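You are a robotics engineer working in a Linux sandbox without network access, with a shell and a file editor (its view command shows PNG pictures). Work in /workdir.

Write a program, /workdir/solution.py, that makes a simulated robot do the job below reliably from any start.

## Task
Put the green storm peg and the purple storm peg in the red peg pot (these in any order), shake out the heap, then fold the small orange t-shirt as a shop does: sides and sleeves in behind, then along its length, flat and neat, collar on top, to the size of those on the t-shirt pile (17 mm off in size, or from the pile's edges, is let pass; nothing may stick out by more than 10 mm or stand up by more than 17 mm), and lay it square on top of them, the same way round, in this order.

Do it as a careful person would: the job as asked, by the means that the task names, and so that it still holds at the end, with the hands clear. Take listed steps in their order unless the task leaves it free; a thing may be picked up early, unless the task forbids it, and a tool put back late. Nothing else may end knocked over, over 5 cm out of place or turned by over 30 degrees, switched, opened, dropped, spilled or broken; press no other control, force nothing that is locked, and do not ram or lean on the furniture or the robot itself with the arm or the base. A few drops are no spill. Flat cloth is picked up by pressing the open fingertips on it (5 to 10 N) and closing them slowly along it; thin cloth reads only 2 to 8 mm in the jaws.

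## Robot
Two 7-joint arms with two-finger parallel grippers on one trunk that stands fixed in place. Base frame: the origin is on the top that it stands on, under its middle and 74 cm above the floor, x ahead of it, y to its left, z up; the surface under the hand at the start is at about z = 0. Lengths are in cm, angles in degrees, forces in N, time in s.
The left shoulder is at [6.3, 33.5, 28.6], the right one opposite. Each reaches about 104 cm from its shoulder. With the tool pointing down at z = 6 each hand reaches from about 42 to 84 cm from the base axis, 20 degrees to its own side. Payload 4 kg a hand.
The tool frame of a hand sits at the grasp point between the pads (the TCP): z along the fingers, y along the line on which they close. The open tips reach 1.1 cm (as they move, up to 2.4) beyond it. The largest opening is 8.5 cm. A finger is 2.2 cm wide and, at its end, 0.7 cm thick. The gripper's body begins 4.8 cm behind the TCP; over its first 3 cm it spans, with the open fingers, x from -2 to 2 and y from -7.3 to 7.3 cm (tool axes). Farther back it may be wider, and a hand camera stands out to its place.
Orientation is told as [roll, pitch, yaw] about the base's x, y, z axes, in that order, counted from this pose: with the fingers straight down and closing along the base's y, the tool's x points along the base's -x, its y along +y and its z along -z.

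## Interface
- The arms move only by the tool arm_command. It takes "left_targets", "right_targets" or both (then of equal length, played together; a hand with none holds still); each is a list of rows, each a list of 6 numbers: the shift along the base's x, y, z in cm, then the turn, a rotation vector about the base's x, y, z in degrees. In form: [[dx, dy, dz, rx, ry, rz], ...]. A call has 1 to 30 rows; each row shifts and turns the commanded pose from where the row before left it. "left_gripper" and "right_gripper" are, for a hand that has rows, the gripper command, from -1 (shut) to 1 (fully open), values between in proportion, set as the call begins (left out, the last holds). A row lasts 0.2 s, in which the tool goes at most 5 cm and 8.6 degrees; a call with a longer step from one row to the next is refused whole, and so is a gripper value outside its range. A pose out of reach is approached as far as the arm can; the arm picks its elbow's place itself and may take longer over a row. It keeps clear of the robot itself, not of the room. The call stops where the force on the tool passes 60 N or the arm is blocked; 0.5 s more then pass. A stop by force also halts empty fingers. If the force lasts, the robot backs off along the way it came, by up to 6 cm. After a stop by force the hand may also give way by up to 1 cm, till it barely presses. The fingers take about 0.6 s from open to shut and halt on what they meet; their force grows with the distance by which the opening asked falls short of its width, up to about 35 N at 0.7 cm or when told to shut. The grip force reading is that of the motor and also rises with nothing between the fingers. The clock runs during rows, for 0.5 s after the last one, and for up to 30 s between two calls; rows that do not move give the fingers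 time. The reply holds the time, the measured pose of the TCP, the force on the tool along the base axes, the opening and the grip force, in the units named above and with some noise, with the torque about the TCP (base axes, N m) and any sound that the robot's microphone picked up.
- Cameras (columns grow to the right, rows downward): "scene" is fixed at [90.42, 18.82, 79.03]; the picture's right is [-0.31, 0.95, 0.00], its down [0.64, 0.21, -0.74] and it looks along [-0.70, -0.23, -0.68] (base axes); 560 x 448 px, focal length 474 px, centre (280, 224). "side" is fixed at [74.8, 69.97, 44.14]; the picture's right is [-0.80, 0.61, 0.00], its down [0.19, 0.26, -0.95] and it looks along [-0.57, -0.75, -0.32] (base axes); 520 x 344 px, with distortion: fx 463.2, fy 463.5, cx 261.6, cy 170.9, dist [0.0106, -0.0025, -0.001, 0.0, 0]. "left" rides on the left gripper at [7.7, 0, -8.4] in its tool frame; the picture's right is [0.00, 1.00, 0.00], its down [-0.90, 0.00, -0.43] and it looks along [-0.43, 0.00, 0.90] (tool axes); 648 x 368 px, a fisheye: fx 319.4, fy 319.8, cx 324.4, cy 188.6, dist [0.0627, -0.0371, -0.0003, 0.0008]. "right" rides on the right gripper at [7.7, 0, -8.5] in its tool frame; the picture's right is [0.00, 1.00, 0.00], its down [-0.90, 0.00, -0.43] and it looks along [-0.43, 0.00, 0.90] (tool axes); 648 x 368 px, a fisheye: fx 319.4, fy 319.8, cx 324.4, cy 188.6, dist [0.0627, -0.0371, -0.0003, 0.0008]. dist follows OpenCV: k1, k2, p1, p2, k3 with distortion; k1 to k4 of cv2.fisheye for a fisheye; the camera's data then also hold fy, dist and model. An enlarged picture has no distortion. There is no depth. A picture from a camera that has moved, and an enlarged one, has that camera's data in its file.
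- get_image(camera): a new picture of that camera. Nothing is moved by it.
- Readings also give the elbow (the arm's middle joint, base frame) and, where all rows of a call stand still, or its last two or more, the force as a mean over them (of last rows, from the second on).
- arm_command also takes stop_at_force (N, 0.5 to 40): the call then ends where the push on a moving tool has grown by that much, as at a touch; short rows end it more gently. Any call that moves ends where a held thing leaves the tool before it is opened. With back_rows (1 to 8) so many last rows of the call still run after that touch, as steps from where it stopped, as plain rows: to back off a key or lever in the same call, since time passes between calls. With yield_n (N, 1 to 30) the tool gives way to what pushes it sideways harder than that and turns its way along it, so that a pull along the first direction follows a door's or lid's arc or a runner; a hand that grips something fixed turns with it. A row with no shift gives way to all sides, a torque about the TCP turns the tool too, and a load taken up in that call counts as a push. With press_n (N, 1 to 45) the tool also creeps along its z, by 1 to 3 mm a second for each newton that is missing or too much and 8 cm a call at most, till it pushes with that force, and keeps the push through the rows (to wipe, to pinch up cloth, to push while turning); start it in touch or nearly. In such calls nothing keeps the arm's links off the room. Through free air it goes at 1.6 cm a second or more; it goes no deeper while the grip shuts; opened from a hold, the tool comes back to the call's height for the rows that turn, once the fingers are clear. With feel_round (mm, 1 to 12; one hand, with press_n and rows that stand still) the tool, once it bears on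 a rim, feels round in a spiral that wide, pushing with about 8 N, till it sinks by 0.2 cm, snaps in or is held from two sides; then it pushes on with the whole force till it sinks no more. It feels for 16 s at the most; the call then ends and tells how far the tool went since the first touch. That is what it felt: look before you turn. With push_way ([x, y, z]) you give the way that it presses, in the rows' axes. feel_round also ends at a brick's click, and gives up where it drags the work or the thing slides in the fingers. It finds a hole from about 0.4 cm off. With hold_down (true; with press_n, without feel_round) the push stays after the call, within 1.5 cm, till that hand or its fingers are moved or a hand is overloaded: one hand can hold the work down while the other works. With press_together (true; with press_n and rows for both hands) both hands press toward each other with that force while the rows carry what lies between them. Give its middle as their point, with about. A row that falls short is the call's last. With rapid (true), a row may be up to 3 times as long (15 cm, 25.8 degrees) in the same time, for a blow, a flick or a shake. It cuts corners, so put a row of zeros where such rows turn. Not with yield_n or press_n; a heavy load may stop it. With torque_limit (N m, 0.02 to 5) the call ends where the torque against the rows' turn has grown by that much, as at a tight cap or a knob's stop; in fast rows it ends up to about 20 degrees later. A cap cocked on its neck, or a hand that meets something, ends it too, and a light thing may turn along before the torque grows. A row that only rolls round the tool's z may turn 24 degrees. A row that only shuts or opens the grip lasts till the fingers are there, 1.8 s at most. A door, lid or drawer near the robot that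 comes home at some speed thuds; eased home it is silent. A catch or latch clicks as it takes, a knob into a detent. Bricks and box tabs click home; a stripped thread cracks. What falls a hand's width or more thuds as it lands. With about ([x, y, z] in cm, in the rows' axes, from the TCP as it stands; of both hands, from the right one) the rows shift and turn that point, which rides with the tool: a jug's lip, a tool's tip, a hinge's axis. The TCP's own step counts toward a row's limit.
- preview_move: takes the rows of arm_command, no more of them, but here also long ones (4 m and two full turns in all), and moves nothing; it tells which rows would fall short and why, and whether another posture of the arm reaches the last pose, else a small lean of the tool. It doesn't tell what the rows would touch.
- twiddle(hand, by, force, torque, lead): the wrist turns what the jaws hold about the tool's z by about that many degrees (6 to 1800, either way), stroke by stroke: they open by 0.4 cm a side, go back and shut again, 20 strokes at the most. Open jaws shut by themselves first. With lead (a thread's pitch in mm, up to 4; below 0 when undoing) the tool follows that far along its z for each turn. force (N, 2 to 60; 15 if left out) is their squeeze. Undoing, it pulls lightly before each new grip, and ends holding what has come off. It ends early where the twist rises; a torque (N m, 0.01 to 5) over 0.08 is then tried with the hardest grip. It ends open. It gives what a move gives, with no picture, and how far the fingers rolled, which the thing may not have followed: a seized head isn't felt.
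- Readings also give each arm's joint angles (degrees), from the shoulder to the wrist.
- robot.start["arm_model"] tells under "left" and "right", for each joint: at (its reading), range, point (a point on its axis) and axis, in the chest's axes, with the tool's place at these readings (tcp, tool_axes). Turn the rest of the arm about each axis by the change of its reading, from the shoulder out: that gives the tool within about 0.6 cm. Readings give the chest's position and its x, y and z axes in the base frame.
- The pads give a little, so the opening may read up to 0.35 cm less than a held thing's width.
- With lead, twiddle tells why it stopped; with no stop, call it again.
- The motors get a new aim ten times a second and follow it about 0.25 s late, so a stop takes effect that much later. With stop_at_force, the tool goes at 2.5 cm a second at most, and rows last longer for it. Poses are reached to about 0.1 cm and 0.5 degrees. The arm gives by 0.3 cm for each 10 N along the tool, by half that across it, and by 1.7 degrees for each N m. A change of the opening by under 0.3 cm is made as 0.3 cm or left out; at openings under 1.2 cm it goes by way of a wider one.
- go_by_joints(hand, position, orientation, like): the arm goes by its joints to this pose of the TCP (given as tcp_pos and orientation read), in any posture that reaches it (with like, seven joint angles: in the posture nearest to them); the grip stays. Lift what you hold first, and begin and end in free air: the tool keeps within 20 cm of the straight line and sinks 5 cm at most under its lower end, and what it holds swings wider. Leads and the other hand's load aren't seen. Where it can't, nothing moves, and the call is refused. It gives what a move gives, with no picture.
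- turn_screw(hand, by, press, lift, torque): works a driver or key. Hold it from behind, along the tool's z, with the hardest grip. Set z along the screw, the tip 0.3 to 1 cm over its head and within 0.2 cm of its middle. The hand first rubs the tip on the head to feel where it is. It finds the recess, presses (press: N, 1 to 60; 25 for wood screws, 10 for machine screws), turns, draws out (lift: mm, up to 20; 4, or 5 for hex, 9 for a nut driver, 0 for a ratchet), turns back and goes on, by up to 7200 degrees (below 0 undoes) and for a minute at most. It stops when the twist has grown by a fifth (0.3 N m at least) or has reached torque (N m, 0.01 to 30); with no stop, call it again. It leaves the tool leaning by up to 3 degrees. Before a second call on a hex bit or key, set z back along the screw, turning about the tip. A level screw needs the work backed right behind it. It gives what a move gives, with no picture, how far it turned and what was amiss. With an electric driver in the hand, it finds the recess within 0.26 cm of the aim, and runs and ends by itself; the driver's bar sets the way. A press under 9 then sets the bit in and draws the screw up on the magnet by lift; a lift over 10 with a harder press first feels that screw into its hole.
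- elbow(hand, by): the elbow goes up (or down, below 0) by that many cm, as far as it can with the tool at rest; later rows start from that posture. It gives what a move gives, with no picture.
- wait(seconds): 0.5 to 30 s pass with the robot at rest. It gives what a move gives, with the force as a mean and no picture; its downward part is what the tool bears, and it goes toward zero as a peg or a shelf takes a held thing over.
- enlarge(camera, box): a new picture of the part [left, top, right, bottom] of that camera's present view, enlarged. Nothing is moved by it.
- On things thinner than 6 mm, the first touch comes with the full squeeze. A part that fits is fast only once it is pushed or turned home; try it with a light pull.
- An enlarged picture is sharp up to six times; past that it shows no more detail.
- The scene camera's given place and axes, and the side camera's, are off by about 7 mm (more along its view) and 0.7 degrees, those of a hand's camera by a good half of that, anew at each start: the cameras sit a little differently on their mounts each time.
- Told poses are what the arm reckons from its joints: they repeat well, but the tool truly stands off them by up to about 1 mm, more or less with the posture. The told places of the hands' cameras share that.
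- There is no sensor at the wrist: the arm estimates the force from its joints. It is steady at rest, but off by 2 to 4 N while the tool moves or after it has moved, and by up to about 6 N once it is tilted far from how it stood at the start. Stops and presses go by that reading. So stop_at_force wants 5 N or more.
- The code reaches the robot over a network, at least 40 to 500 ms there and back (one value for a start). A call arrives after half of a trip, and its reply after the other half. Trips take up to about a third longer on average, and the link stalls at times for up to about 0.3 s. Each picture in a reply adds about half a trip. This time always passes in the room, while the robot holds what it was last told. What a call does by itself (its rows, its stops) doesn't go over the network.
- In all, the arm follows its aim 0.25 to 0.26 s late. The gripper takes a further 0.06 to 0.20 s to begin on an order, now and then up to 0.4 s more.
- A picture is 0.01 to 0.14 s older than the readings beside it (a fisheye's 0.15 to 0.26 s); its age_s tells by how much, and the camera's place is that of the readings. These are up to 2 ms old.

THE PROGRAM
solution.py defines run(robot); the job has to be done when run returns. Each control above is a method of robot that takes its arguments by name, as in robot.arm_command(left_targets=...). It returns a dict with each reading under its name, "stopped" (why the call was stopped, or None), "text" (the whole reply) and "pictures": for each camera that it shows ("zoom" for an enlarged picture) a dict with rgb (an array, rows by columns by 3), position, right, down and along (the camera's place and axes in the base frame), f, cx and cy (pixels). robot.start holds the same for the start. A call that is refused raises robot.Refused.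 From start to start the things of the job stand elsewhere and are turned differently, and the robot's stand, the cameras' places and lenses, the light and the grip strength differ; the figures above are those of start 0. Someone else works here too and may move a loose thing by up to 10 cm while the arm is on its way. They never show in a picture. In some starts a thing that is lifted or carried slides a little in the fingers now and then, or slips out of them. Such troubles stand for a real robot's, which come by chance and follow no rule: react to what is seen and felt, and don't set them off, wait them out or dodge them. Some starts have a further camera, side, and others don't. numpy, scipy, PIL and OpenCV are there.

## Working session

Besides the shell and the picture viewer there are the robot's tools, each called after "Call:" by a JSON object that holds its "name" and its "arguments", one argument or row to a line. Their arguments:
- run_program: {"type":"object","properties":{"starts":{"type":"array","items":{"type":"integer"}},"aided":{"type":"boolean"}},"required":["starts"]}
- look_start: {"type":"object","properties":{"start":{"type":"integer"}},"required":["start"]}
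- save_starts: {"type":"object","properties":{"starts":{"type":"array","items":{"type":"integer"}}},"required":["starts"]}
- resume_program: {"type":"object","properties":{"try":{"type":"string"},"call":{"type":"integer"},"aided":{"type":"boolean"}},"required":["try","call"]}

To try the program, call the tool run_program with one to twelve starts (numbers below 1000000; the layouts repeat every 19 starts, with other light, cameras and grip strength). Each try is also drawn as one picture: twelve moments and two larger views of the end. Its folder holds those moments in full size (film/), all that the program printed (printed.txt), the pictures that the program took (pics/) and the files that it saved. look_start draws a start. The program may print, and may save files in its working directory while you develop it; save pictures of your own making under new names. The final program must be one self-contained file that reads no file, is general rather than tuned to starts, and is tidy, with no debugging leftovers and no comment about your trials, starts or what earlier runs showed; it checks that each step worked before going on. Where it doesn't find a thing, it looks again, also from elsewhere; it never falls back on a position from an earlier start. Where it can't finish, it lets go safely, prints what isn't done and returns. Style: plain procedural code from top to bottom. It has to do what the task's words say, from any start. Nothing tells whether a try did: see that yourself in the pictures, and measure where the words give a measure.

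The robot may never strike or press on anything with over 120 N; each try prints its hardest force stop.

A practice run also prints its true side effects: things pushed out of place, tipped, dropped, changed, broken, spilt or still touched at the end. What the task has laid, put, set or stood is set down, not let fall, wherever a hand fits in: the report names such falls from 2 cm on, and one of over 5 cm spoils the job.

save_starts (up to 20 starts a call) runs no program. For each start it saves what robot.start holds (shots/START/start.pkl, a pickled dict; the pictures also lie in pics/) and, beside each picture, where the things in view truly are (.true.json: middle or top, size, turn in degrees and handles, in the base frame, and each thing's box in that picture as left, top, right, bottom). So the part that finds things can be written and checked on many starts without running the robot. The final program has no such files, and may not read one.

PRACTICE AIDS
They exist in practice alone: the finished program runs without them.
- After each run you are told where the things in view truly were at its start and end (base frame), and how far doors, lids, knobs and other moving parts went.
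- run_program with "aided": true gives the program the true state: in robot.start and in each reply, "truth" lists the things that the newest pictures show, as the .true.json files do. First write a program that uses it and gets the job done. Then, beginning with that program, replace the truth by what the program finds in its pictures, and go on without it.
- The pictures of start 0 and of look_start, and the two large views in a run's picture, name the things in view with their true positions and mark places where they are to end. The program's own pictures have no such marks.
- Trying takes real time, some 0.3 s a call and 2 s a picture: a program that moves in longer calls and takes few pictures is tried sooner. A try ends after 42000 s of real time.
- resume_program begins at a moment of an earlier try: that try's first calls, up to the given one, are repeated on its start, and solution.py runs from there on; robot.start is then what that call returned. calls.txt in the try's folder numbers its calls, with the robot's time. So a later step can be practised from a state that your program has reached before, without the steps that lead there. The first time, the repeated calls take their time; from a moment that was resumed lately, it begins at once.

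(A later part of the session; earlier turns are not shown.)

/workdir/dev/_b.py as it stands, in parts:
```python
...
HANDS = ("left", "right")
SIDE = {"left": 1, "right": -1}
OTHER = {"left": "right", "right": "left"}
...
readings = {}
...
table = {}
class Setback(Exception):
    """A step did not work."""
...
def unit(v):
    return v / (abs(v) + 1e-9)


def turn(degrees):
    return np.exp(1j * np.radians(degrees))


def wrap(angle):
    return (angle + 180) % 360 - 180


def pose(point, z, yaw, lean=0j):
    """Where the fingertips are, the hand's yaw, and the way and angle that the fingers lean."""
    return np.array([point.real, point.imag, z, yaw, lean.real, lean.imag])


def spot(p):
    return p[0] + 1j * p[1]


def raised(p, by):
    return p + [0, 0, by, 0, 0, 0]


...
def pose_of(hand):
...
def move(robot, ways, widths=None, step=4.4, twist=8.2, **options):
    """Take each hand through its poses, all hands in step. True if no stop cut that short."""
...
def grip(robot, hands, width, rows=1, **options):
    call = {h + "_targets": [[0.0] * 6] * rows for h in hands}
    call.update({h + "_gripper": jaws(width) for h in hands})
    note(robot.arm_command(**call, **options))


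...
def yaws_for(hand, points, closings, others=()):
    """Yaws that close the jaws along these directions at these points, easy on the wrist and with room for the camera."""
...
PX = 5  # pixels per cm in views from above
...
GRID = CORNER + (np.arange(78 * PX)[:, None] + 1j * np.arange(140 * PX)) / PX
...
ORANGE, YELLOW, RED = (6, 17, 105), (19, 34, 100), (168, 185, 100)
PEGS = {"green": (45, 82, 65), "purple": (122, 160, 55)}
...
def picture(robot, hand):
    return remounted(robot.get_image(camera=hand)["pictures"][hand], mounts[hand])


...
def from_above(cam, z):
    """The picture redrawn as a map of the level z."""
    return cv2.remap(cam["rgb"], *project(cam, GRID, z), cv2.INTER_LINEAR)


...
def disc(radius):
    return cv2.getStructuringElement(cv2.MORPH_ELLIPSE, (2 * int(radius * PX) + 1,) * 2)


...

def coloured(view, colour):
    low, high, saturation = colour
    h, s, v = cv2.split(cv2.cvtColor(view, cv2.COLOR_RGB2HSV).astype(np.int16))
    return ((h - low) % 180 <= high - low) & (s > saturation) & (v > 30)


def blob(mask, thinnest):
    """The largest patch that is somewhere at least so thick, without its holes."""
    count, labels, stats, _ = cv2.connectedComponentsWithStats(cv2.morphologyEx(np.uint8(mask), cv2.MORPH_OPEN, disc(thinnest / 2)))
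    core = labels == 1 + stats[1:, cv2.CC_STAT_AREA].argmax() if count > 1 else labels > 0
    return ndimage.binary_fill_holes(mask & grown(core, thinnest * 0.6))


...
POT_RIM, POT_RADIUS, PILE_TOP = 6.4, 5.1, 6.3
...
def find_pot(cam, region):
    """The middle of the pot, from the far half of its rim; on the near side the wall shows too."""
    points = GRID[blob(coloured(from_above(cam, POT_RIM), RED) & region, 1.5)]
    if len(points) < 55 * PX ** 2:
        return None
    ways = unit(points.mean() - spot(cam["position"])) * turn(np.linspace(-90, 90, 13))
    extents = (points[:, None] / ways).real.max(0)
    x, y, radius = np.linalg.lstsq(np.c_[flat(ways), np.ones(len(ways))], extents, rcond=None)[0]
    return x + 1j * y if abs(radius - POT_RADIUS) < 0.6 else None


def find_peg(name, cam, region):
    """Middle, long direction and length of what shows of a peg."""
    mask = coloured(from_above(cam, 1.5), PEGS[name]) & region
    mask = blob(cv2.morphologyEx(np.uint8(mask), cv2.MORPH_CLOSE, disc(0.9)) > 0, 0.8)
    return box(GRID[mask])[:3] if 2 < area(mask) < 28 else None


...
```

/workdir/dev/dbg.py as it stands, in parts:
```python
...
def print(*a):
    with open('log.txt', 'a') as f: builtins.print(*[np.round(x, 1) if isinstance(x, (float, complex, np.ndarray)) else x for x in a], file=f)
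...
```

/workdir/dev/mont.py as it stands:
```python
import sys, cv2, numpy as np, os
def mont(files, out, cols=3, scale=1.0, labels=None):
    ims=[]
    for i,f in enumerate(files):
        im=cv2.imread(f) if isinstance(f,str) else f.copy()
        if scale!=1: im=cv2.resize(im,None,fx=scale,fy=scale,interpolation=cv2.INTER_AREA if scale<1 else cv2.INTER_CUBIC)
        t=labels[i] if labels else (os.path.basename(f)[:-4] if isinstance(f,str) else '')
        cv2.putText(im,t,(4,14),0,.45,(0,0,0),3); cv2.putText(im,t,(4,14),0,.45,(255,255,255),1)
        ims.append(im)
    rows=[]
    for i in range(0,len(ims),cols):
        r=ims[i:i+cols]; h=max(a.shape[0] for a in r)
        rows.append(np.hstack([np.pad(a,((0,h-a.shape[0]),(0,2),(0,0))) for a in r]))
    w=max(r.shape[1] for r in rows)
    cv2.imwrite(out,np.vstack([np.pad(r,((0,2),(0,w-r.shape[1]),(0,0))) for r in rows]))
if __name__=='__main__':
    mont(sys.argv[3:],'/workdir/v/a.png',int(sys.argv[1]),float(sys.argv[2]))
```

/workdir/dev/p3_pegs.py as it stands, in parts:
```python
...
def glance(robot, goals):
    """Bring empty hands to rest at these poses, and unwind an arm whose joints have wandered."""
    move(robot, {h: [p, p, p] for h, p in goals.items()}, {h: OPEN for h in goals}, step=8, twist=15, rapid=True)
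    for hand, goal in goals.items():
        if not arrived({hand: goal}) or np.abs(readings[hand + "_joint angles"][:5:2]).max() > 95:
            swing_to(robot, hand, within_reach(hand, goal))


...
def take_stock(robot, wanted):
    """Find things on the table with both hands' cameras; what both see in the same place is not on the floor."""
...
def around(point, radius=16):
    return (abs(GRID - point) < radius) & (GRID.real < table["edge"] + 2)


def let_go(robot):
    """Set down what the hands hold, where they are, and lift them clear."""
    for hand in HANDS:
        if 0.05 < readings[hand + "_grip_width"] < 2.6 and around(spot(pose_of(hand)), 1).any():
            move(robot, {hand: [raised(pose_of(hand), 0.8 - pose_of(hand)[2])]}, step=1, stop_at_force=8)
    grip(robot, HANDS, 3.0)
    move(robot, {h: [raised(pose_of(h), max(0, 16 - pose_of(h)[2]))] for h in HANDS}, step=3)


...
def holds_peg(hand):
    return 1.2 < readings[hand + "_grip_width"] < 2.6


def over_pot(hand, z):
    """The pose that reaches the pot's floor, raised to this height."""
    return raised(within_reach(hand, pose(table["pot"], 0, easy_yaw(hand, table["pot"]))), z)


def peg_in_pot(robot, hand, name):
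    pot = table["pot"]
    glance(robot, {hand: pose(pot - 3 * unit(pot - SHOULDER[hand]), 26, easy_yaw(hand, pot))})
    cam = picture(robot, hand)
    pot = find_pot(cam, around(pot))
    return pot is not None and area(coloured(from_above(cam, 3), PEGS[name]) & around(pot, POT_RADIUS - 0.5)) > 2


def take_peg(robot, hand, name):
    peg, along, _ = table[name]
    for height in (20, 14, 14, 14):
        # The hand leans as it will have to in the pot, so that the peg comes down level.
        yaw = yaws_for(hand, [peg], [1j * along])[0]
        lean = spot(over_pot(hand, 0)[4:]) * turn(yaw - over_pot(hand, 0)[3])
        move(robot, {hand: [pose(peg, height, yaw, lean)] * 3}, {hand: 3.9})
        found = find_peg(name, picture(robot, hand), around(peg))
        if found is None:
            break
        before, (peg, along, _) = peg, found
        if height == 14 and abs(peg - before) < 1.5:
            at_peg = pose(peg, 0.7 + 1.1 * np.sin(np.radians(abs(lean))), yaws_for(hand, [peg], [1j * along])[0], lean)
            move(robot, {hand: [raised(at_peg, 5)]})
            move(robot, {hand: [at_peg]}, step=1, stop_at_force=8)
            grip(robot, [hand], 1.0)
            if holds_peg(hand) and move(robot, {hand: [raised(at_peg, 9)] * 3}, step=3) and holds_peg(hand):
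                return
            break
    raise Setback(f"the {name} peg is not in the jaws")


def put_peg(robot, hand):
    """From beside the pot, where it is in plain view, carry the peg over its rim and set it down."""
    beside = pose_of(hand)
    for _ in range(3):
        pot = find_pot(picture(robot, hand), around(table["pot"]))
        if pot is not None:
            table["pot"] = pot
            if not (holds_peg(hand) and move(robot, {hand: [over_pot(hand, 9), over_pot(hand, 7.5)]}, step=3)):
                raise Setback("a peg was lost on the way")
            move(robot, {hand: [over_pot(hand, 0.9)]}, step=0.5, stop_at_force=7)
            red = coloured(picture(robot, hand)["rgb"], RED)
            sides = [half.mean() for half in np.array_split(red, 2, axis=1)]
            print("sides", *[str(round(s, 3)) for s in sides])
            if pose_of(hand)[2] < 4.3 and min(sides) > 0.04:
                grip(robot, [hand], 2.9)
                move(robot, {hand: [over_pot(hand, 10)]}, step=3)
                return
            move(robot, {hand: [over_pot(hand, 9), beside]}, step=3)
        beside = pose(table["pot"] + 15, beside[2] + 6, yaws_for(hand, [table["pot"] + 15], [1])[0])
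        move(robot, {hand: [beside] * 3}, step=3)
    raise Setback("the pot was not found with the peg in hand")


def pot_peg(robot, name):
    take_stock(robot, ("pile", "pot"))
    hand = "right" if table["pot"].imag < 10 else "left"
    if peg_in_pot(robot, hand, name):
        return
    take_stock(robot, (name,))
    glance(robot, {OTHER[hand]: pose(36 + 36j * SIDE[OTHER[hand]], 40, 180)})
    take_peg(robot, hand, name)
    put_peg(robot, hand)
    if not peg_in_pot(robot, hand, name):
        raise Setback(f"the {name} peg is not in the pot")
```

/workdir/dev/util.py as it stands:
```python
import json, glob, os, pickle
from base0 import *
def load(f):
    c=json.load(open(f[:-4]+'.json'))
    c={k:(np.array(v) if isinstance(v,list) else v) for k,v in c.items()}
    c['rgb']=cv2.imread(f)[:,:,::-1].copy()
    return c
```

View /workdir/v/a.png

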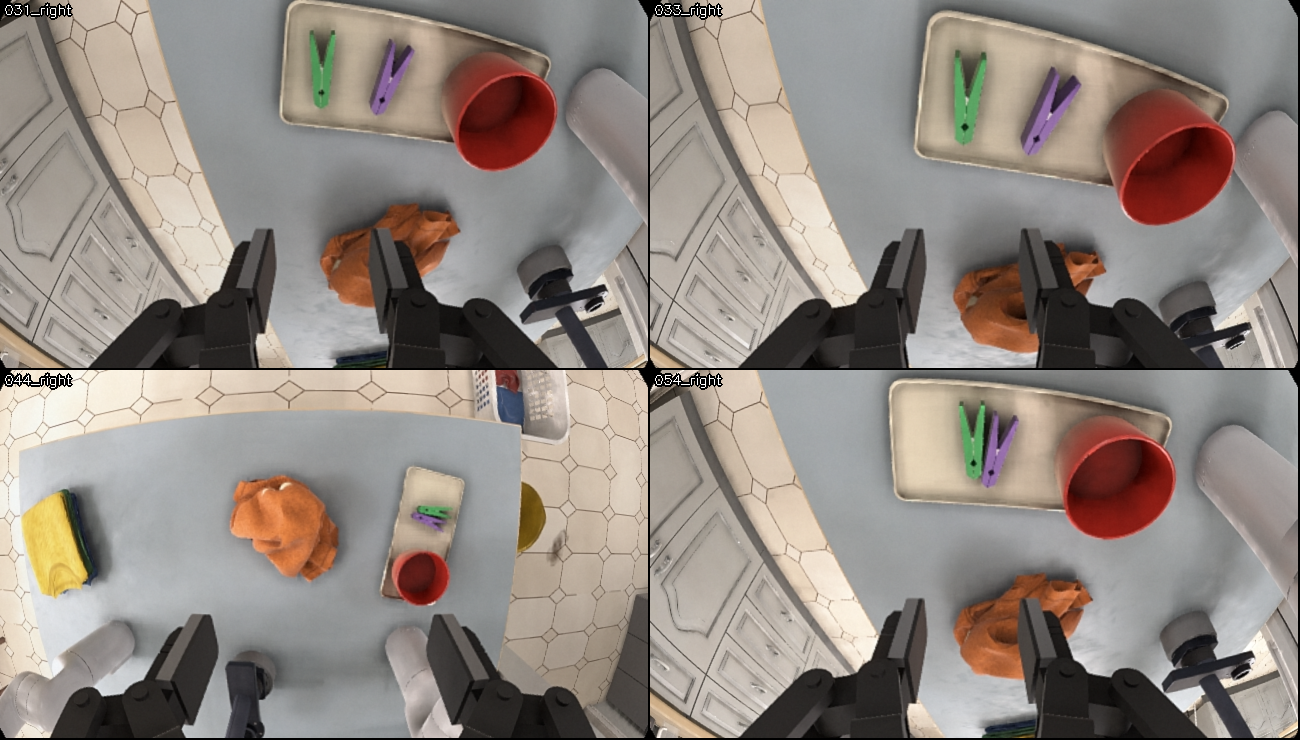

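```bash
cd /workdir/dev; cat > t6.py <<'E'
import json, numpy as np, glob
for i in range(19):
    T={}
    for f in glob.glob(f'/workdir/shots/{i}/pics/*.true.json'):
        for t in json.load(open(f))['things']: T[t['name']]=t
    if i==0:
        for t in T.values(): print({k:v for k,v in t.items() if k!='box'})
    def g(n): return next(t for k,t in T.items() if n in k)
    def c(t):
        p=t.get('centre') or t.get('middle') or t.get('top'); return p[0]+1j*p[1]
    pot=c(g('pot')); out=[]
    for n,o in (('green storm','purple storm'),('purple storm','green storm')):
        t=g(n); a=[v for k,v in t.items() if 'turn' in k or 'yaw' in k][0]
        d=np.exp(1j*np.radians(a)); out+=[np.round((pot-c(t))/d,1),np.round((c(g(o))-c(t))/d,1)]
    print(i,np.round(pot,1),*out)
E
python3 t6.py; for s in 6 15 4 13 0; do grep -h "take_peg/move.*stopped\|take_peg/grip\|put_peg/move.*stopped\|put_peg/grip" ../runs/007_start$s/log.txt | sed 's/stopped in row.*got/STOP/' | cut -c1-150; echo; done
```

```text
{'name': 'green storm peg', 'centre': [48.3, -31.7, 1.2], 'size': [7.0, 2.1, 1.6], 'yaw': -92.0, 'tilt': 0, 'foot_top_z': [0.4, 2.0]}
{'name': 'red peg pot', 'centre': [32.2, -29.5, 3.4], 'size': [10.2, 10.2, 6.0], 'yaw': 172.0, 'tilt': 0, 'foot_top_z': [0.4, 6.4]}
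{'name': 'purple storm peg', 'centre': [42.4, -30.9, 1.2], 'size': [7.0, 2.1, 1.6], 'yaw': -106.0, 'tilt': 0, 'foot_top_z': [0.4, 2.0]}
{'name': 'small orange t-shirt', 'centre': [36.8, -3.6, 3.0], 'corners': [[35.0, -13.1, 0.3], [45.6, -2.3, 0.9], [36.9, 7.2, 1.1], [25.4, -7.6, 0.8]], 'top_z': 9.8, 'own_corners': [[36.0, 3.5, 0.2], [36.6, -2.0, 0.1], [26.6, -7.2, 0.1], [44.3, 2.4, 0.1]], 'lies_open': 0.2, 'neck': [34.1, -12.2, 0.4]}
{'name': 'peg tray', 'centre': [38.9, -30.4, 0.6], 'size': [12.0, 26.0, 1.1], 'yaw': 82.0, 'tilt': 0, 'foot_top_z': [0.0, 1.1]}
0 (32.2-29.5j) (-1.6-16.2j) (-0.6-5.9j) (1.5-10.2j) (-0.9+5.9j)
1 (27.4-25.3j) (-1.7-16.2j) (-0.7-6j) (1.4-10.1j) (-0.8+6j)
2 (23.2-25j) (-1.6-16.2j) (-0.6-5.9j) (1.5-10.2j) (-0.9+5.9j)
3 (26.1-25.6j) (-1.8-16.2j) (-0.7-6j) (1.4-10.2j) (-0.8+5.9j)
4 (21.6-30.9j) (-1.8-16.2j) (-0.7-5.9j) (1.4-10.2j) (-0.8+5.9j)
5 (27.8-24.3j) (-1.8-16.2j) (-0.7-6j) (1.4-10.2j) (-0.8+6j)
6 (21.3-33.8j) (-1.8-16.2j) (-0.7-6j) (1.4-10.2j) (-0.8+6j)
7 (25.7-28.9j) (-1.8-16.3j) (-0.7-6j) (1.4-10.2j) (-0.8+6j)
8 (22.7-26j) (-1.9-16.2j) (-0.6-6j) (1.3-10.2j) (-0.9+5.9j)
9 (25.2-26.3j) (-1.8-16.2j) (-0.7-6j) (1.4-10.2j) (-0.8+6j)
10 (22.3-33.4j) (-1.7-16.2j) (-0.6-6j) (1.4-10.2j) (-0.9+5.9j)
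11 (26.7-24.9j) (-1.7-16.2j) (-0.6-6j) (1.5-10.2j) (-0.8+5.9j)
12 (30.4-34j) (-1.6-16.2j) (-0.6-5.9j) (1.5-10.2j) (-0.9+5.9j)
13 (23.6-23.6j) (-1.8-16.3j) (-0.7-6j) (1.4-10.3j) (-0.8+6j)
14 (26.8-34j) (-1.8-16.3j) (-0.7-6j) (1.4-10.2j) (-0.8+6j)
15 (27.9-19.8j) (-1.7-16.2j) (-0.6-6j) (1.3-10.2j) (-0.9+6j)
16 (25.7-26.9j) (-1.6-16.2j) (-0.7-6j) (1.6-10.2j) (-0.8+6j)
17 (24.2-27.6j) (-1.7-16.2j) (-0.7-5.9j) (1.5-10.2j) (-0.8+5.9j)
18 (29.3-33.6j) (-1.7-16.3j) (-0.6-6j) (1.4-10.2j) (-0.9+6j)
31 pot_peg/take_peg/grip t 48.5 real 50   R[37.4,-32.3,1.1,105.1,-3.2,18.9] w1.85 F[0,2,0] q[15,44,46,127,-62,54,3]
35 pot_peg/put_peg/move t 56.5 real 61 STOP  R[21.4,-33.7,2.6,177.1,-18.9,1.4] w1.85 F[0,1,1] q[23,33,36,142,-31,34,38]
37 pot_peg/put_peg/grip t 57.7 real 63   R[21.4,-33.7,2.6,177,-18.9,0.9] w2.89 F[1,1,-1] q[24,33,36,142,-30,34,37]
56 pot_peg/take_peg/grip t 80.2 real 87   R[31.3,-32.7,1.1,270.1,-0.3,-17.8] w0.92 F[0,0,-1] q[38,34,21,139,19,16,52]
75 pot_peg/take_peg/grip t 103.7 real 112   R[38.2,-32.2,1.1,255.7,-4.5,-17.5] w1.76 F[1,1,-1] q[2,40,-21,122,45,41,16]
79 pot_peg/put_peg/move t 111.2 real 121 STOP  R[21.8,-33.6,3.1,177.8,-18.1,0.5] w1.76 F[0,2,0] q[-12,30,-13,140,12,30,-13]
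81 pot_peg/put_peg/grip t 112.4 real 123   R[21.8,-33.6,3.1,177.8,-18.1,0.5] w2.92 F[0,2,-1] q[-12,30,-13,140,12,30,-13]

30 pot_peg/take_peg/grip t 44.8 real 49   R[43.1,-25.1,0.7,256.2,-0.2,-0.0] w1.76 F[0,0,0] q[22,37,14,119,-18,26,82]
34 pot_peg/put_peg/move t 52.3 real 59 STOP  R[28,-19.6,1.1,211.2,0,0.1] w1.76 F[1,0,2] q[41,29,13,142,-34,12,36]
36 pot_peg/put_peg/grip t 58.1 real 67   R[28,-19.6,1.2,211.2,0.4,-0.1] w2.27 F[0,0,5] q[42,29,14,142,-34,12,35]
55 pot_peg/take_peg/grip t 79.6 real 92   R[37.4,-23,0.7,243.5,0.3,0.1] w1.79 F[1,-1,0] q[29,34,16,129,-27,20,73]
59 pot_peg/put_peg/move t 86.0 real 100 STOP  R[27.6,-19.4,2.7,212.1,-1.1,-0.3] w1.79 F[1,0,1] q[48,27,22,140,-33,18,35]
61 pot_peg/put_peg/grip t 87.4 real 103   R[27.6,-19.4,2.7,212.1,-1.1,-0.3] w2.83 F[1,0,0] q[48,27,22,140,-33,18,35]

30 pot_peg/take_peg/grip t 57.5 real 56   R[37.6,-28.3,1.1,105.8,-4.7,16.6] w1.8 F[-2,-1,1] q[21,42,41,127,-60,49,-8]
34 pot_peg/put_peg/move t 66.7 real 68 STOP  R[22,-30.9,2.6,187.3,-17.6,-2.5] w1.8 F[-1,-3,2] q[30,32,30,141,-26,32,30]
36 pot_peg/put_peg/grip t 68.7 real 71   R[22,-30.9,2.6,187.8,-17.6,-2.6] w2.89 F[-1,-1,0] q[30,32,30,141,-25,32,31]
55 pot_peg/take_peg/grip t 97.3 real 100   R[31.7,-29.1,1,269.9,0.2,-17.0] w1.77 F[-2,-1,1] q[40,34,17,136,19,19,46]
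59 pot_peg/put_peg/move t 106.5 real 111 STOP  R[21.8,-30.3,3,189.6,-17.1,-2.9] w1.77 F[-1,0,2] q[26,29,22,141,-19,30,23]
61 pot_peg/put_peg/grip t 108.5 real 114   R[21.8,-30.3,3,189.6,-17.1,-2.9] w2.92 F[-1,0,1] q[26,29,22,141,-19,30,23]
81 pot_peg/take_peg/move t 137.0 real 139 STOP  R[20.5,-30.4,2.7,191.4,-18.3,-3.8] w3.94 F[-2,-2,2] q[20,30,13,142,-11,28,14]
82 pot_peg/take_peg/grip t 138.5 real 141   R[20.5,-30.4,2.7,191.4,-18.7,-4.2] w1.9 F[-1,-2,0] q[21,30,13,142,-11,29,14]
88 pot_peg/put_peg/move t 151.4 real 157 STOP  R[21.7,-30.4,3.2,189.2,-18.2,-2.8] w1.9 F[-1,-2,3] q[21,29,16,140,-13,31,15]
90 pot_peg/put_peg/grip t 153.4 real 159   R[21.8,-30.4,3.2,189.2,-17.6,-3.2] w2.89 F[-1,-1,1] q[21,29,16,141,-13,30,15]

30 pot_peg/take_peg/grip t 43.4 real 47   R[39.4,-27.8,0.9,258.7,-1.4,-9.9] w1.76 F[0,0,1] q[35,37,24,124,-11,26,74]
34 pot_peg/put_peg/move t 50.8 real 57 STOP  R[23.7,-23.6,1.7,207.8,-8.7,-4.6] w1.76 F[0,-1,3] q[48,30,27,142,-32,24,36]
36 pot_peg/put_peg/grip t 52.1 real 59   R[23.7,-23.6,1.9,207.8,-8.5,-4.4] w2.56 F[1,0,6] q[48,30,27,142,-32,24,36]
54 pot_peg/take_peg/move t 70.9 real 82 STOP  R[33.6,-26.3,1.6,243.4,-4.2,-8.0] w3.96 F[1,-1,3] q[36,33,21,130,-11,26,56]
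55 pot_peg/take_peg/grip t 72.1 real 83   R[33.6,-26.3,1.6,243.4,-4.2,-8.0] w1.8 F[0,0,2] q[36,33,21,130,-11,25,56]
59 pot_peg/put_peg/move t 78.1 real 92 STOP  R[24.3,-23.3,3.6,208.4,-8.1,-4.5] w1.8 F[0,1,4] q[47,26,25,140,-22,27,26]
61 pot_peg/put_peg/grip t 79.2 real 94   R[24.3,-23.3,3.6,208.4,-8.1,-4.5] w2.88 F[0,0,2] q[47,26,25,140,-22,27,26]

30 pot_peg/take_peg/grip t 58.8 real 57   R[48.3,-32.1,0.8,269.8,-0.1,0.1] w1.83 F[0,1,1] q[11,40,15,111,-18,32,106]
34 pot_peg/put_peg/move t 69.1 real 70 STOP  R[31.9,-29.7,1.2,187.2,0.2,-0.1] w1.8 F[0,2,2] q[24,30,22,142,-47,15,49]
36 pot_peg/put_peg/grip t 71.2 real 74   R[31.9,-29.8,1.2,187.2,0.2,-0.1] w2.52 F[0,2,3] q[24,30,22,141,-47,15,48]
```

```bash
cd /workdir/dev; for s in 6 15 4 13; do grep -c "not in the pot" ../runs/007_start$s/log.txt; done; grep -n "get_image" ../runs/007_start4/calls.txt | tail -22 | cut -c1-80; ls ../runs/007_start4/pics | grep png | tail -22 | tr '\n' ' '; sed -n 1,12p ../runs/007_start4/calls.txt | cut -c1-150
```

```text
1
0
2
0
44:44 79.2 s get_image
46:46 82.0 s get_image
47:47 82.6 s get_image
50:50 89.0 s get_image
52:52 91.3 s get_image
57:57 99.8 s get_image
60:60 106.9 s get_image
64:64 112.5 s get_image
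68:68 117.9 s get_image
69:69 118.5 s get_image
71:71 121.5 s get_image
73:73 124.3 s get_image
74:74 124.9 s get_image
77:77 130.5 s get_image
79:79 132.8 s get_image
84:84 140.8 s get_image
86:86 144.8 s get_image
89:89 151.8 s get_image
93:93 157.3 s get_image
97:97 162.9 s get_image
98:98 163.5 s get_image
99:99 164.3 s get_image
055_right.png 058_left.png 059_right.png 063_right.png 065_right.png 071_right.png 075_right.png 080_right.png 085_left.png 086_right.png 088_right.png 091_left.png 092_right.png 095_right.png 098_right.png 104_right.png 106_right.png 110_right.png 115_right.png 119_left.png 120_right.png 121_right.png 1 6.4 s go_by_joints
2 15.6 s go_by_joints
3 17.8 s arm_command
4 18.2 s get_image
5 18.8 s get_image
6 22.5 s arm_command
7 22.9 s get_image
8 23.5 s get_image
9 26.9 s arm_command
10 27.3 s get_image
11 27.9 s get_image
12 31.0 s arm_command
```

```bash
cd /workdir/dev; python3 mont.py 2 1 ../runs/007_start4/pics/{075,080,110,115}_right.png; cat > t7.py <<'E'
from _b import *
import json
def load(f):
    c=json.load(open(f[:-4]+'.json'))
    c={k:(np.array(v) if isinstance(v,list) else v) for k,v in c.items()}
    c['rgb']=cv2.imread(f)[:,:,::-1].copy()
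    return c
if __name__=='__main__':
    for n in ('080','115'):
        cam=load(f'../runs/007_start4/pics/{n}_right.png')
        pot=find_pot(cam,abs(GRID-(22-31j))<16)
        hsv=cv2.cvtColor(from_above(cam,3),cv2.COLOR_RGB2HSV)[abs(GRID-pot)<4.6]
        print(pot,np.histogram(hsv[:,0],np.arange(0,185,5))[0])
E
python3 t7.py
```

```text
Traceback (most recent call last):
  File "/workdir/dev/t7.py", line 12, in <module>
    hsv=cv2.cvtColor(from_above(cam,3),cv2.COLOR_RGB2HSV)[abs(GRID-pot)<4.6]
                                                              ~~~~^~~~
TypeError: unsupported operand type(s) for -: 'complex' and 'NoneType'
```

View /workdir/v/a.png

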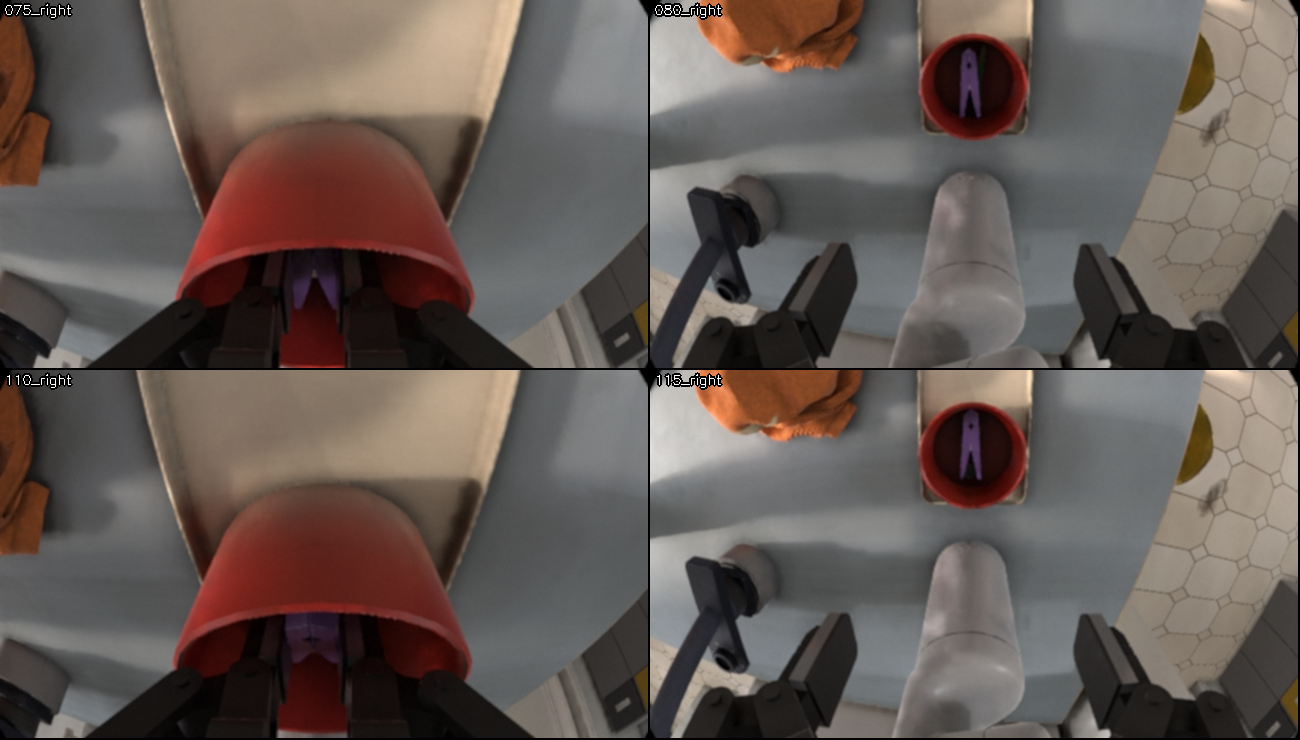

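```bash
cd /workdir/dev; python3 - <<'E'
s=open('p2_see.py').read()
s=s.replace('''    points = GRID[blob(coloured(from_above(cam, POT_RIM), RED) & region, 1.5)]
''','''    points = GRID[blob(ndimage.binary_fill_holes(closed(coloured(from_above(cam, POT_RIM), RED) & region, 1.5)), 1.5)]
''')
s=s.replace('''def coloured(view''','''def closed(mask, radius):
    return cv2.morphologyEx(np.uint8(mask), cv2.MORPH_CLOSE, disc(radius)) > 0


def coloured(view''')
s=s.replace('''    mask = coloured(from_above(cam, 1.5), PEGS[name]) & region
    mask = blob(cv2.morphologyEx(np.uint8(mask), cv2.MORPH_CLOSE, disc(0.9)) > 0, 0.8)
''','''    mask = blob(closed(coloured(from_above(cam, 1.5), PEGS[name]) & region, 0.9), 0.8)
''')
s=s.replace("& (v > 30)","& (v > 20)")
open('p2_see.py','w').write(s)
s=open('p3_pegs.py').read()
a=s.index('def take_peg'); b=s.index('def put_peg')
s=s[:a]+'''def way_to_room(cam, name, peg, along):
    """Which way the peg has to go for the jaws to fit round it; 0 if they do."""
    other = next(colour for key, colour in PEGS.items() if key != name)
    near = (GRID[coloured(from_above(cam, 1.5), other)] - peg) / along
    near = near[(abs(near.real) < 1.4) & (abs(near.imag) < 2.6)]
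    if len(near) > 0.3 * PX ** 2:
        return -1j * along * np.sign(near.imag.mean())
    return unit(peg - table["pot"]) * (abs(peg + np.array([4.5j, -4.5j]) * along - table["pot"]).min() < POT_RADIUS)


def slide_peg(robot, hand, peg, way):
    yaw = yaws_for(hand, [peg], [1j * way])[0]
    move(robot, {hand: [pose(peg, 12, yaw), pose(peg, 2.6, yaw)]}, {hand: 0}, step=[4, 2])
    grip(robot, [hand], 0, 2, press_n=6)
    move(robot, {hand: [pose(peg + 2.5 * way, pose_of(hand)[2], yaw)]}, step=0.5, press_n=6)
    move(robot, {hand: [raised(pose_of(hand), 10)]}, step=3)


def take_peg(robot, hand, name):
    peg, along, _ = table[name]
    yaw = yaws_for(hand, [peg], [1j * along])[0]
    for height in (20, 14, 14, 14, 14, 14):
        # The hand leans as it will have to in the pot, so that the peg comes down level.
        lean = spot(over_pot(hand, 0)[4:]) * turn(yaw - over_pot(hand, 0)[3])
        move(robot, {hand: [pose(peg, height, yaw, lean)] * 3}, {hand: 3.4})
        cam = picture(robot, hand)
        found = find_peg(name, cam, around(peg))
        if found is None:
            break
        before, (peg, along, _) = peg, found
        yaw += wrap(2 * (np.angle(along, deg=True) - yaw)) / 2
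        if height > 14 or abs(peg - before) > 1.5:
            continue
        way = way_to_room(cam, name, peg, along)
        if way:
            slide_peg(robot, hand, peg, way)
            continue
        at_peg = pose(peg, 0.7 + 1.1 * np.sin(np.radians(abs(lean))), yaw, lean)
        move(robot, {hand: [raised(at_peg, 5)]})
        move(robot, {hand: [at_peg]}, step=1, stop_at_force=8)
        if pose_of(hand)[2] < 1.9:
            grip(robot, [hand], 1.0)
        if move(robot, {hand: [raised(at_peg, 9)] * 3}, step=3) and holds_peg(hand):
            return
    raise Setback(f"the {name} peg is not in the jaws")


'''+s[b:]
s=s.replace('''over_pot(hand, 0.9)''','over_pot(hand, 2.1)').replace('''            print("sides", *[str(round(s, 3)) for s in sides])\n''','').replace("grip(robot, [hand], 2.9)","grip(robot, [hand], 2.5)")
s=s.replace("return 1.2 < readings[hand + \"_grip_width\"] < 2.6","return 1.2 < readings[hand + \"_grip_width\"] < 2.3")
a=s.index('def pot_peg')
s=s[:a]+'''def pot_pegs(robot):
    """Returns the pegs that are still out of the pot."""
    left = list(PEGS)
    for _ in range(7):
        try:
            take_stock(robot, ("pile", "pot", *left))
            name = max(left, key=lambda name: abs(table[name][0] - table["pot"]))
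            hand = "right" if table["pot"].imag < 10 else "left"
            if abs(table[name][0] - table["pot"]) > POT_RADIUS - 1:
                glance(robot, {OTHER[hand]: pose(36 + 36j * SIDE[OTHER[hand]], 40, 180)})
                take_peg(robot, hand, name)
                put_peg(robot, hand)
            if peg_in_pot(robot, hand, name):
                left.remove(name)
        except Setback as trouble:
            print(trouble)
            let_go(robot)
        if not left:
            break
    return left

'''
s=s.replace('''        if 0.05 < readings[hand + "_grip_width"] < 2.6 and around''','''        if (holds_peg(hand) or 0.05 < readings[hand + "_grip_width"] < 0.8) and around''').replace("grip(robot, HANDS, 3.0)","grip(robot, HANDS, 2.5)")
open('p3_pegs.py','w').write(s)
E
cat p1_arms.py p2_see.py > _b.py; python3 t7.py; cat t5.py; python3 t5.py | tail -22
```

```text
(21.66182075078646-30.244603684724584j) [1124   69   14    4   11    4    5    2    8    2    4    1    1    0
    0    0    0    0    0    0    0    1    0    0    0    0    0   44
  212   32   22   19   19   16   21   27]
(21.786165952565582-30.174247922070606j) [1163   60    2    3    2    2    1    1    2    9    2    0    0    0
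    0    0    0    0    0    0    0    0    0    0    0    0    0   28
  194   48   22   28   16   20   15   45]
from _b import *
from util import load
import glob,json
np.set_printoptions(precision=2,suppress=True,linewidth=200)
table['edge']=58.3
for s in (0,4,6,10,13,15):
    T={}
    for f in glob.glob(f'/workdir/shots/{s}/pics/*.true.json'):
        for t_ in json.load(open(f))['things']: T[t_['name']]=t_
    fs=sorted(f for f in glob.glob(f'../runs/006_start{s}/pics/*.png') if f.endswith(('left.png','right.png')))[2:]
    views=[(f.split('_')[-1][:-4],load(f)) for f in fs]
    calibrate(views[:8]); print(s,mounts['left'],mounts['right'])
    for name,key in (('green','green storm peg'),('purple','purple storm peg'),('pot','red peg pot')):
        tr=spot(T[key]['centre']); out=[]
        for h,c in views[:12]:
            if h=='left': continue
            c=remounted(c,mounts[h]); reg=abs(GRID-tr)<9
            r=find_pot(c,reg) if name=='pot' else find_peg(name,c,reg)
            out.append('-' if r is None else f'{np.ravel(r)[0]-tr:.1f}'+('' if name=='pot' else f'/{(np.angle(r[1],deg=True)-T[key]["yaw"]+90)%180-90:.0f}'))
        print('  ',name,*out)
   purple 0.0+0.1j/3 - 0.0-0.1j/0 0.3+0.1j/0 0.1-0.1j/2 -0.0-0.2j/-2 -0.2-0.2j/2
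   pot 0.0-0.0j 0.1-0.3j 0.1-0.0j 0.1+0.0j 0.1-0.0j -0.2-0.1j -0.2-0.2j
4 [ 0.05 -0.35  0.86 -0.24 -0.59 -0.04] [ 0.42 -0.13  0.35  0.14  0.04 -0.16]
   green -0.2+0.2j/-1 -0.0+0.6j/-5 -0.1+0.2j/-1 -0.0+0.2j/-1 -0.2+0.2j/3 0.1+0.1j/-4 -0.2+0.2j/1
   purple -0.1+0.3j/-1 -0.1+0.2j/3 0.1+0.1j/-1 -0.0+0.4j/-1 0.1+0.4j/-1 0.1+0.0j/-1 -0.0+0.0j/-1
   pot -0.0+0.3j 0.2+0.4j 0.2+0.2j 0.2+0.3j 0.2+0.3j 0.2+0.2j 0.2-0.0j
6 [-0.16 -0.18  0.53  0.15  0.08 -0.19] [ 0.35  0.12  0.88 -0.19 -0.14 -0.12]
   green -0.3+0.4j/2 -0.5+2.1j/-12 0.1+0.2j/-3 -0.3+0.4j/2 -0.0+0.4j/-3 -0.1+0.1j/1 0.0-0.1j/-1
   purple -0.2+0.2j/2 -0.2+0.1j/2 0.1+0.0j/-4 -0.2+0.3j/2 -0.2+0.2j/2 -0.1+0.1j/2 -0.2+0.0j/2
   pot -0.1+0.1j -0.0+0.0j -0.1+0.1j 0.0+0.2j 0.1+0.2j -0.2+0.1j -0.1-0.0j
10 [ 0.05 -0.01 -0.15 -0.47  0.24  0.12] [ 0.27  0.08 -0.33 -0.08 -0.   -0.01]
   green -0.0+0.1j/-4 - -0.1-0.1j/-1 0.1+0.0j/-4 -0.2+0.0j/5 -0.4-0.1j/5 -0.2+0.1j/0
   purple -0.1+0.3j/1 0.0+0.2j/-2 0.0-0.0j/-2 0.1+0.1j/-3 0.1+0.4j/1 -0.0-0.1j/-2 -0.5+0.2j/6
   pot -0.1-0.0j -0.1+0.0j -0.0+0.1j 0.1+0.2j 0.1+0.1j -0.2+0.0j -0.2+0.1j
13 [-0.36  0.11 -0.01 -0.13 -0.09 -0.04] [ 0.39  0.01 -0.23 -0.33 -0.27  0.03]
   green -0.1+0.2j/1 0.1+0.3j/-2 0.1-0.0j/-2 -0.0+0.2j/3 0.1+0.1j/-0 0.1-0.1j/-2 0.1+0.1j/-2
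   purple -0.0+0.2j/1 -0.1+0.1j/2 -0.0+0.0j/2 0.1+0.3j/1 0.2+0.3j/1 0.1-0.1j/-1 0.1-0.1j/-4
   pot 0.3+0.2j 0.2+0.1j 0.2+0.0j 0.3+0.2j 0.3+0.2j 0.1-0.0j 0.1+0.0j
15 [-0.16  0.2  -0.58  0.09  0.31  0.04] [-0.    0.48  0.48  0.86  0.46  0.21]
   green -0.2+0.0j/3 - -0.1-0.1j/-0 -0.0+0.1j/1 0.0+0.2j/-0 0.1-0.1j/-3 0.0-0.0j/-0
   purple 0.2+0.1j/-2 -0.1+0.1j/1 0.0+0.0j/1 0.2+0.2j/-3 0.1+0.4j/1 0.2-0.0j/-3 -0.1+0.0j/1
   pot 0.1+0.1j 0.1+0.0j 0.0-0.1j 0.2+0.2j 0.3+0.4j - 0.1+0.1j
```

```bash
cd /workdir; ls runs; for s in runs/005_*; do echo $s $(ls $s/pics | grep -E "left.png|zoom.png" | tail -5); done; head -c 1500 runs/005_start0/printed.txt; ls runs/005_start0
```

```text
002_start0
003_start0
003_start13
003_start2
003_start5
004_start0
004_start1
004_start10
004_start11
004_start15
004_start18
004_start2
004_start3
004_start5
004_start6
004_start7
004_start9
005_start0
005_start1
005_start2
005_start3
005_start7
005_start9
006_start0
006_start10
006_start13
006_start15
006_start4
006_start6
007_start0
007_start10
007_start13
007_start15
007_start4
007_start6
runs/005_start0 045_left.png 061_left.png 074_left.png 087_left.png 088_zoom.png
runs/005_start1 045_left.png 061_left.png 074_left.png 087_left.png 088_zoom.png
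runs/005_start2 045_left.png 061_left.png 074_left.png 087_left.png 088_zoom.png
runs/005_start3 044_left.png 059_left.png 072_left.png 085_left.png 086_zoom.png
runs/005_start7 017_left.png 027_left.png 045_left.png 061_left.png 074_left.png
runs/005_start9 045_left.png 061_left.png 074_left.png 087_left.png 088_zoom.png
calls.txt
film
film.png
log.txt
pics
printed.txt
solution.py
```

```bash
cd /workdir/dev; python3 mont.py 3 0.75 ../runs/005_start{0,1,9}/pics/061_left.png ../runs/005_start{0,1,9}/pics/074_left.png ../runs/005_start{0,1,9}/pics/087_left.png; cut -c1-220 ../runs/005_start0/log.txt | tail -42
```

```text
   own [[45.6, -4.1, 3.2], [42.5, 24.6, 3.7], [44.3, 27.9, 35.9], [43.8, -12.9, 36.1]] neck [36.2, 8.1, 26.3] open 0.25 top 37.6
== laid real 1081 t 143.8 None []
   l [18.0, 29.5, 4.5, 19.9, -23.9, 7.2] F [1.1, -0.7, -1.3] w 0.36 q [-21, 48, -54, 141, 46, 45, 86]
   r [18.0, -14.6, 4.4, 162.6, -2.9, -4.0] F [0.2, 0.9, 0.0] w 0.27 q [41, 29, -20, 142, 30, 18, -106]
   own [[47.0, -3.4, 0.3], [46.4, 26.2, 0.8], [17.4, 30.0, 2.6], [17.8, -14.8, 2.7]] neck [8.3, 7.9, 0.2] open 0.89 top 4.8
== released real 1096 t 146.4 None []
   l [20.0, 29.5, 16.4, 19.9, -23.7, 7.1] F [1.1, 0.4, -3.7] w 4.08 q [-40, 32, -76, 130, 24, 68, 106]
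   r [20.0, -14.6, 16.5, 163.0, -2.6, -3.9] F [-0.5, 0.6, -1.1] w 3.99 q [16, 9, -41, 130, 8, 48, -79]
   own [[46.8, -3.4, 0.3], [46.4, 26.2, 0.8], [14.5, 31.3, 0.7], [16.7, -15.5, 0.9]] neck [8.1, 8.2, 0.2] open 0.91 top 2.8
== look real 1100 t 151.6 None []
   l [30.0, 11.5, 52.1, 180.2, 14.1, -0.3] F [0.8, 0.5, -2.5] w 4.08 q [-88, 3, -140, 71, 13, 102, -48]
   r [38.1, -32.0, 45.0, 199.8, -0.1, -0.0] F [-1.5, 1.1, -1.6] w 3.99 q [-10, 2, -12, 78, 0, 100, 18]
   own [[46.8, -3.4, 0.3], [46.4, 26.2, 0.8], [14.5, 31.3, 0.7], [16.7, -15.5, 0.9]] neck [8.1, 8.2, 0.2] open 0.91 top 2.8
== down real 1112 t 159.1 None []
   l [45.6, 25.4, 2.9, 134.8, -0.1, 0.2] F [-0.1, 0.6, -1.3] w 4.08 q [-149, -42, -146, 114, -39, 36, 74]
   r [46.0, -2.4, 2.9, 224.8, -0.1, -0.1] F [-0.4, 0.5, 0.1] w 3.99 q [23, 49, -24, 94, 26, 44, -14]
   own [[46.7, -3.5, 0.3], [46.4, 26.4, 0.7], [14.5, 31.3, 0.7], [16.7, -15.5, 0.9]] neck [8.1, 8.2, 0.2] open 0.91 top 2.8
== press real 1122 t 160.4 None []
   l [45.6, 25.3, 2.4, 134.8, -0.1, 0.0] F [-1.1, 1.0, 4.9] w 4.08 q [-150, -43, -147, 114, -40, 35, 75]
   r [46.0, -2.3, 2.4, 224.8, -0.1, -0.1] F [-0.3, -0.1, 2.7] w 3.99 q [23, 49, -24, 94, 27, 43, -14]
   own [[46.2, -3.7, 0.3], [46.3, 26.3, 0.9], [14.5, 31.3, 0.7], [16.7, -15.5, 0.9]] neck [8.1, 8.2, 0.2] open 0.91 top 2.8
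== shut real 1142 t 162.4 None []
   l [45.6, 25.2, 2.6, 134.3, -0.1, -0.3] F [0.6, -2.4, 5.9] w 0.27 q [-150, -42, -147, 114, -40, 36, 75]
   r [45.9, -2.2, 2.6, 224.9, -0.1, 0.2] F [-3.0, 1.3, 7.2] w 0.33 q [23, 49, -24, 94, 26, 43, -14]
   own [[45.1, -3.1, 0.9], [45.6, 25.4, 1.1], [15.1, 30.9, 0.8], [17.2, -15.1, 0.9]] neck [8.0, 8.3, 0.2] open 0.93 top 3.0
== lifted real 1191 t 167.2 None []
   l [43.9, 20.1, 47.6, 225.3, -0.4, -19.9] F [0.5, -1.2, -2.5] w 0.27 q [-136, -19, -112, 66, -38, 111, -35]
   r [44.0, -5.2, 47.6, 135.4, -0.5, 20.2] F [0.0, 1.9, -0.5] w 0.33 q [13, 17, -17, 60, -13, 94, -76]
   own [[42.9, -3.7, 46.3], [43.7, 19.5, 46.3], [43.8, 21.8, 14.3], [44.1, -8.2, 14.4]] neck [42.8, 5.8, 5.7] open 0.16 top 47.4
== laid real 1257 t 173.9 None []
   l [14.2, 21.0, 4.6, 224.8, -10.8, 16.3] F [0.3, -6.6, 0.6] w 0.27 q [-85, -45, -117, 142, -46, 46, -37]
   r [14.2, -5.8, 4.7, 135.2, 0.4, 0.6] F [0.6, 6.2, 2.0] w 0.33 q [68, 28, -7, 136, 14, 16, -132]
   own [[13.1, -4.9, 3.0], [13.8, 21.3, 3.2], [40.9, 26.4, 1.3], [42.2, -6.4, 0.5]] neck [50.5, 5.2, 0.3] open 0.7 top 4.6
== released real 1279 t 176.5 None []
   l [16.2, 21.1, 16.5, 224.9, -11.1, 16.6] F [0.0, 0.6, -1.4] w 3.96 q [-68, -31, -94, 131, -21, 66, -54]
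   r [16.2, -6.1, 16.6, 135.3, 0.1, -0.3] F [-0.4, 0.8, -1.4] w 3.99 q [56, 10, -15, 126, 4, 44, -118]
   own [[15.0, -6.6, 1.4], [12.9, 22.2, 2.5], [40.9, 26.4, 1.3], [42.2, -6.4, 0.5]] neck [50.4, 5.2, 0.3] open 0.71 top 3.5
== look real 1283 t 180.2 None []
   l [29.9, 11.4, 52.0, 180.2, 14.0, -0.1] F [0.1, -0.5, -2.8] w 3.96 q [-33, -8, -70, 70, 1, 101, -37]
   r [38.0, -32.0, 45.0, 199.7, -0.1, 0.3] F [-1.4, 1.2, -0.6] w 3.99 q [18, 1, 17, 79, -1, 100, 19]
   own [[14.9, -6.6, 1.5], [12.9, 22.2, 2.5], [40.9, 26.4, 1.3], [42.2, -6.4, 0.5]] neck [50.4, 5.2, 0.3] open 0.71 top 3.5
wall 1798846341.8366823
```

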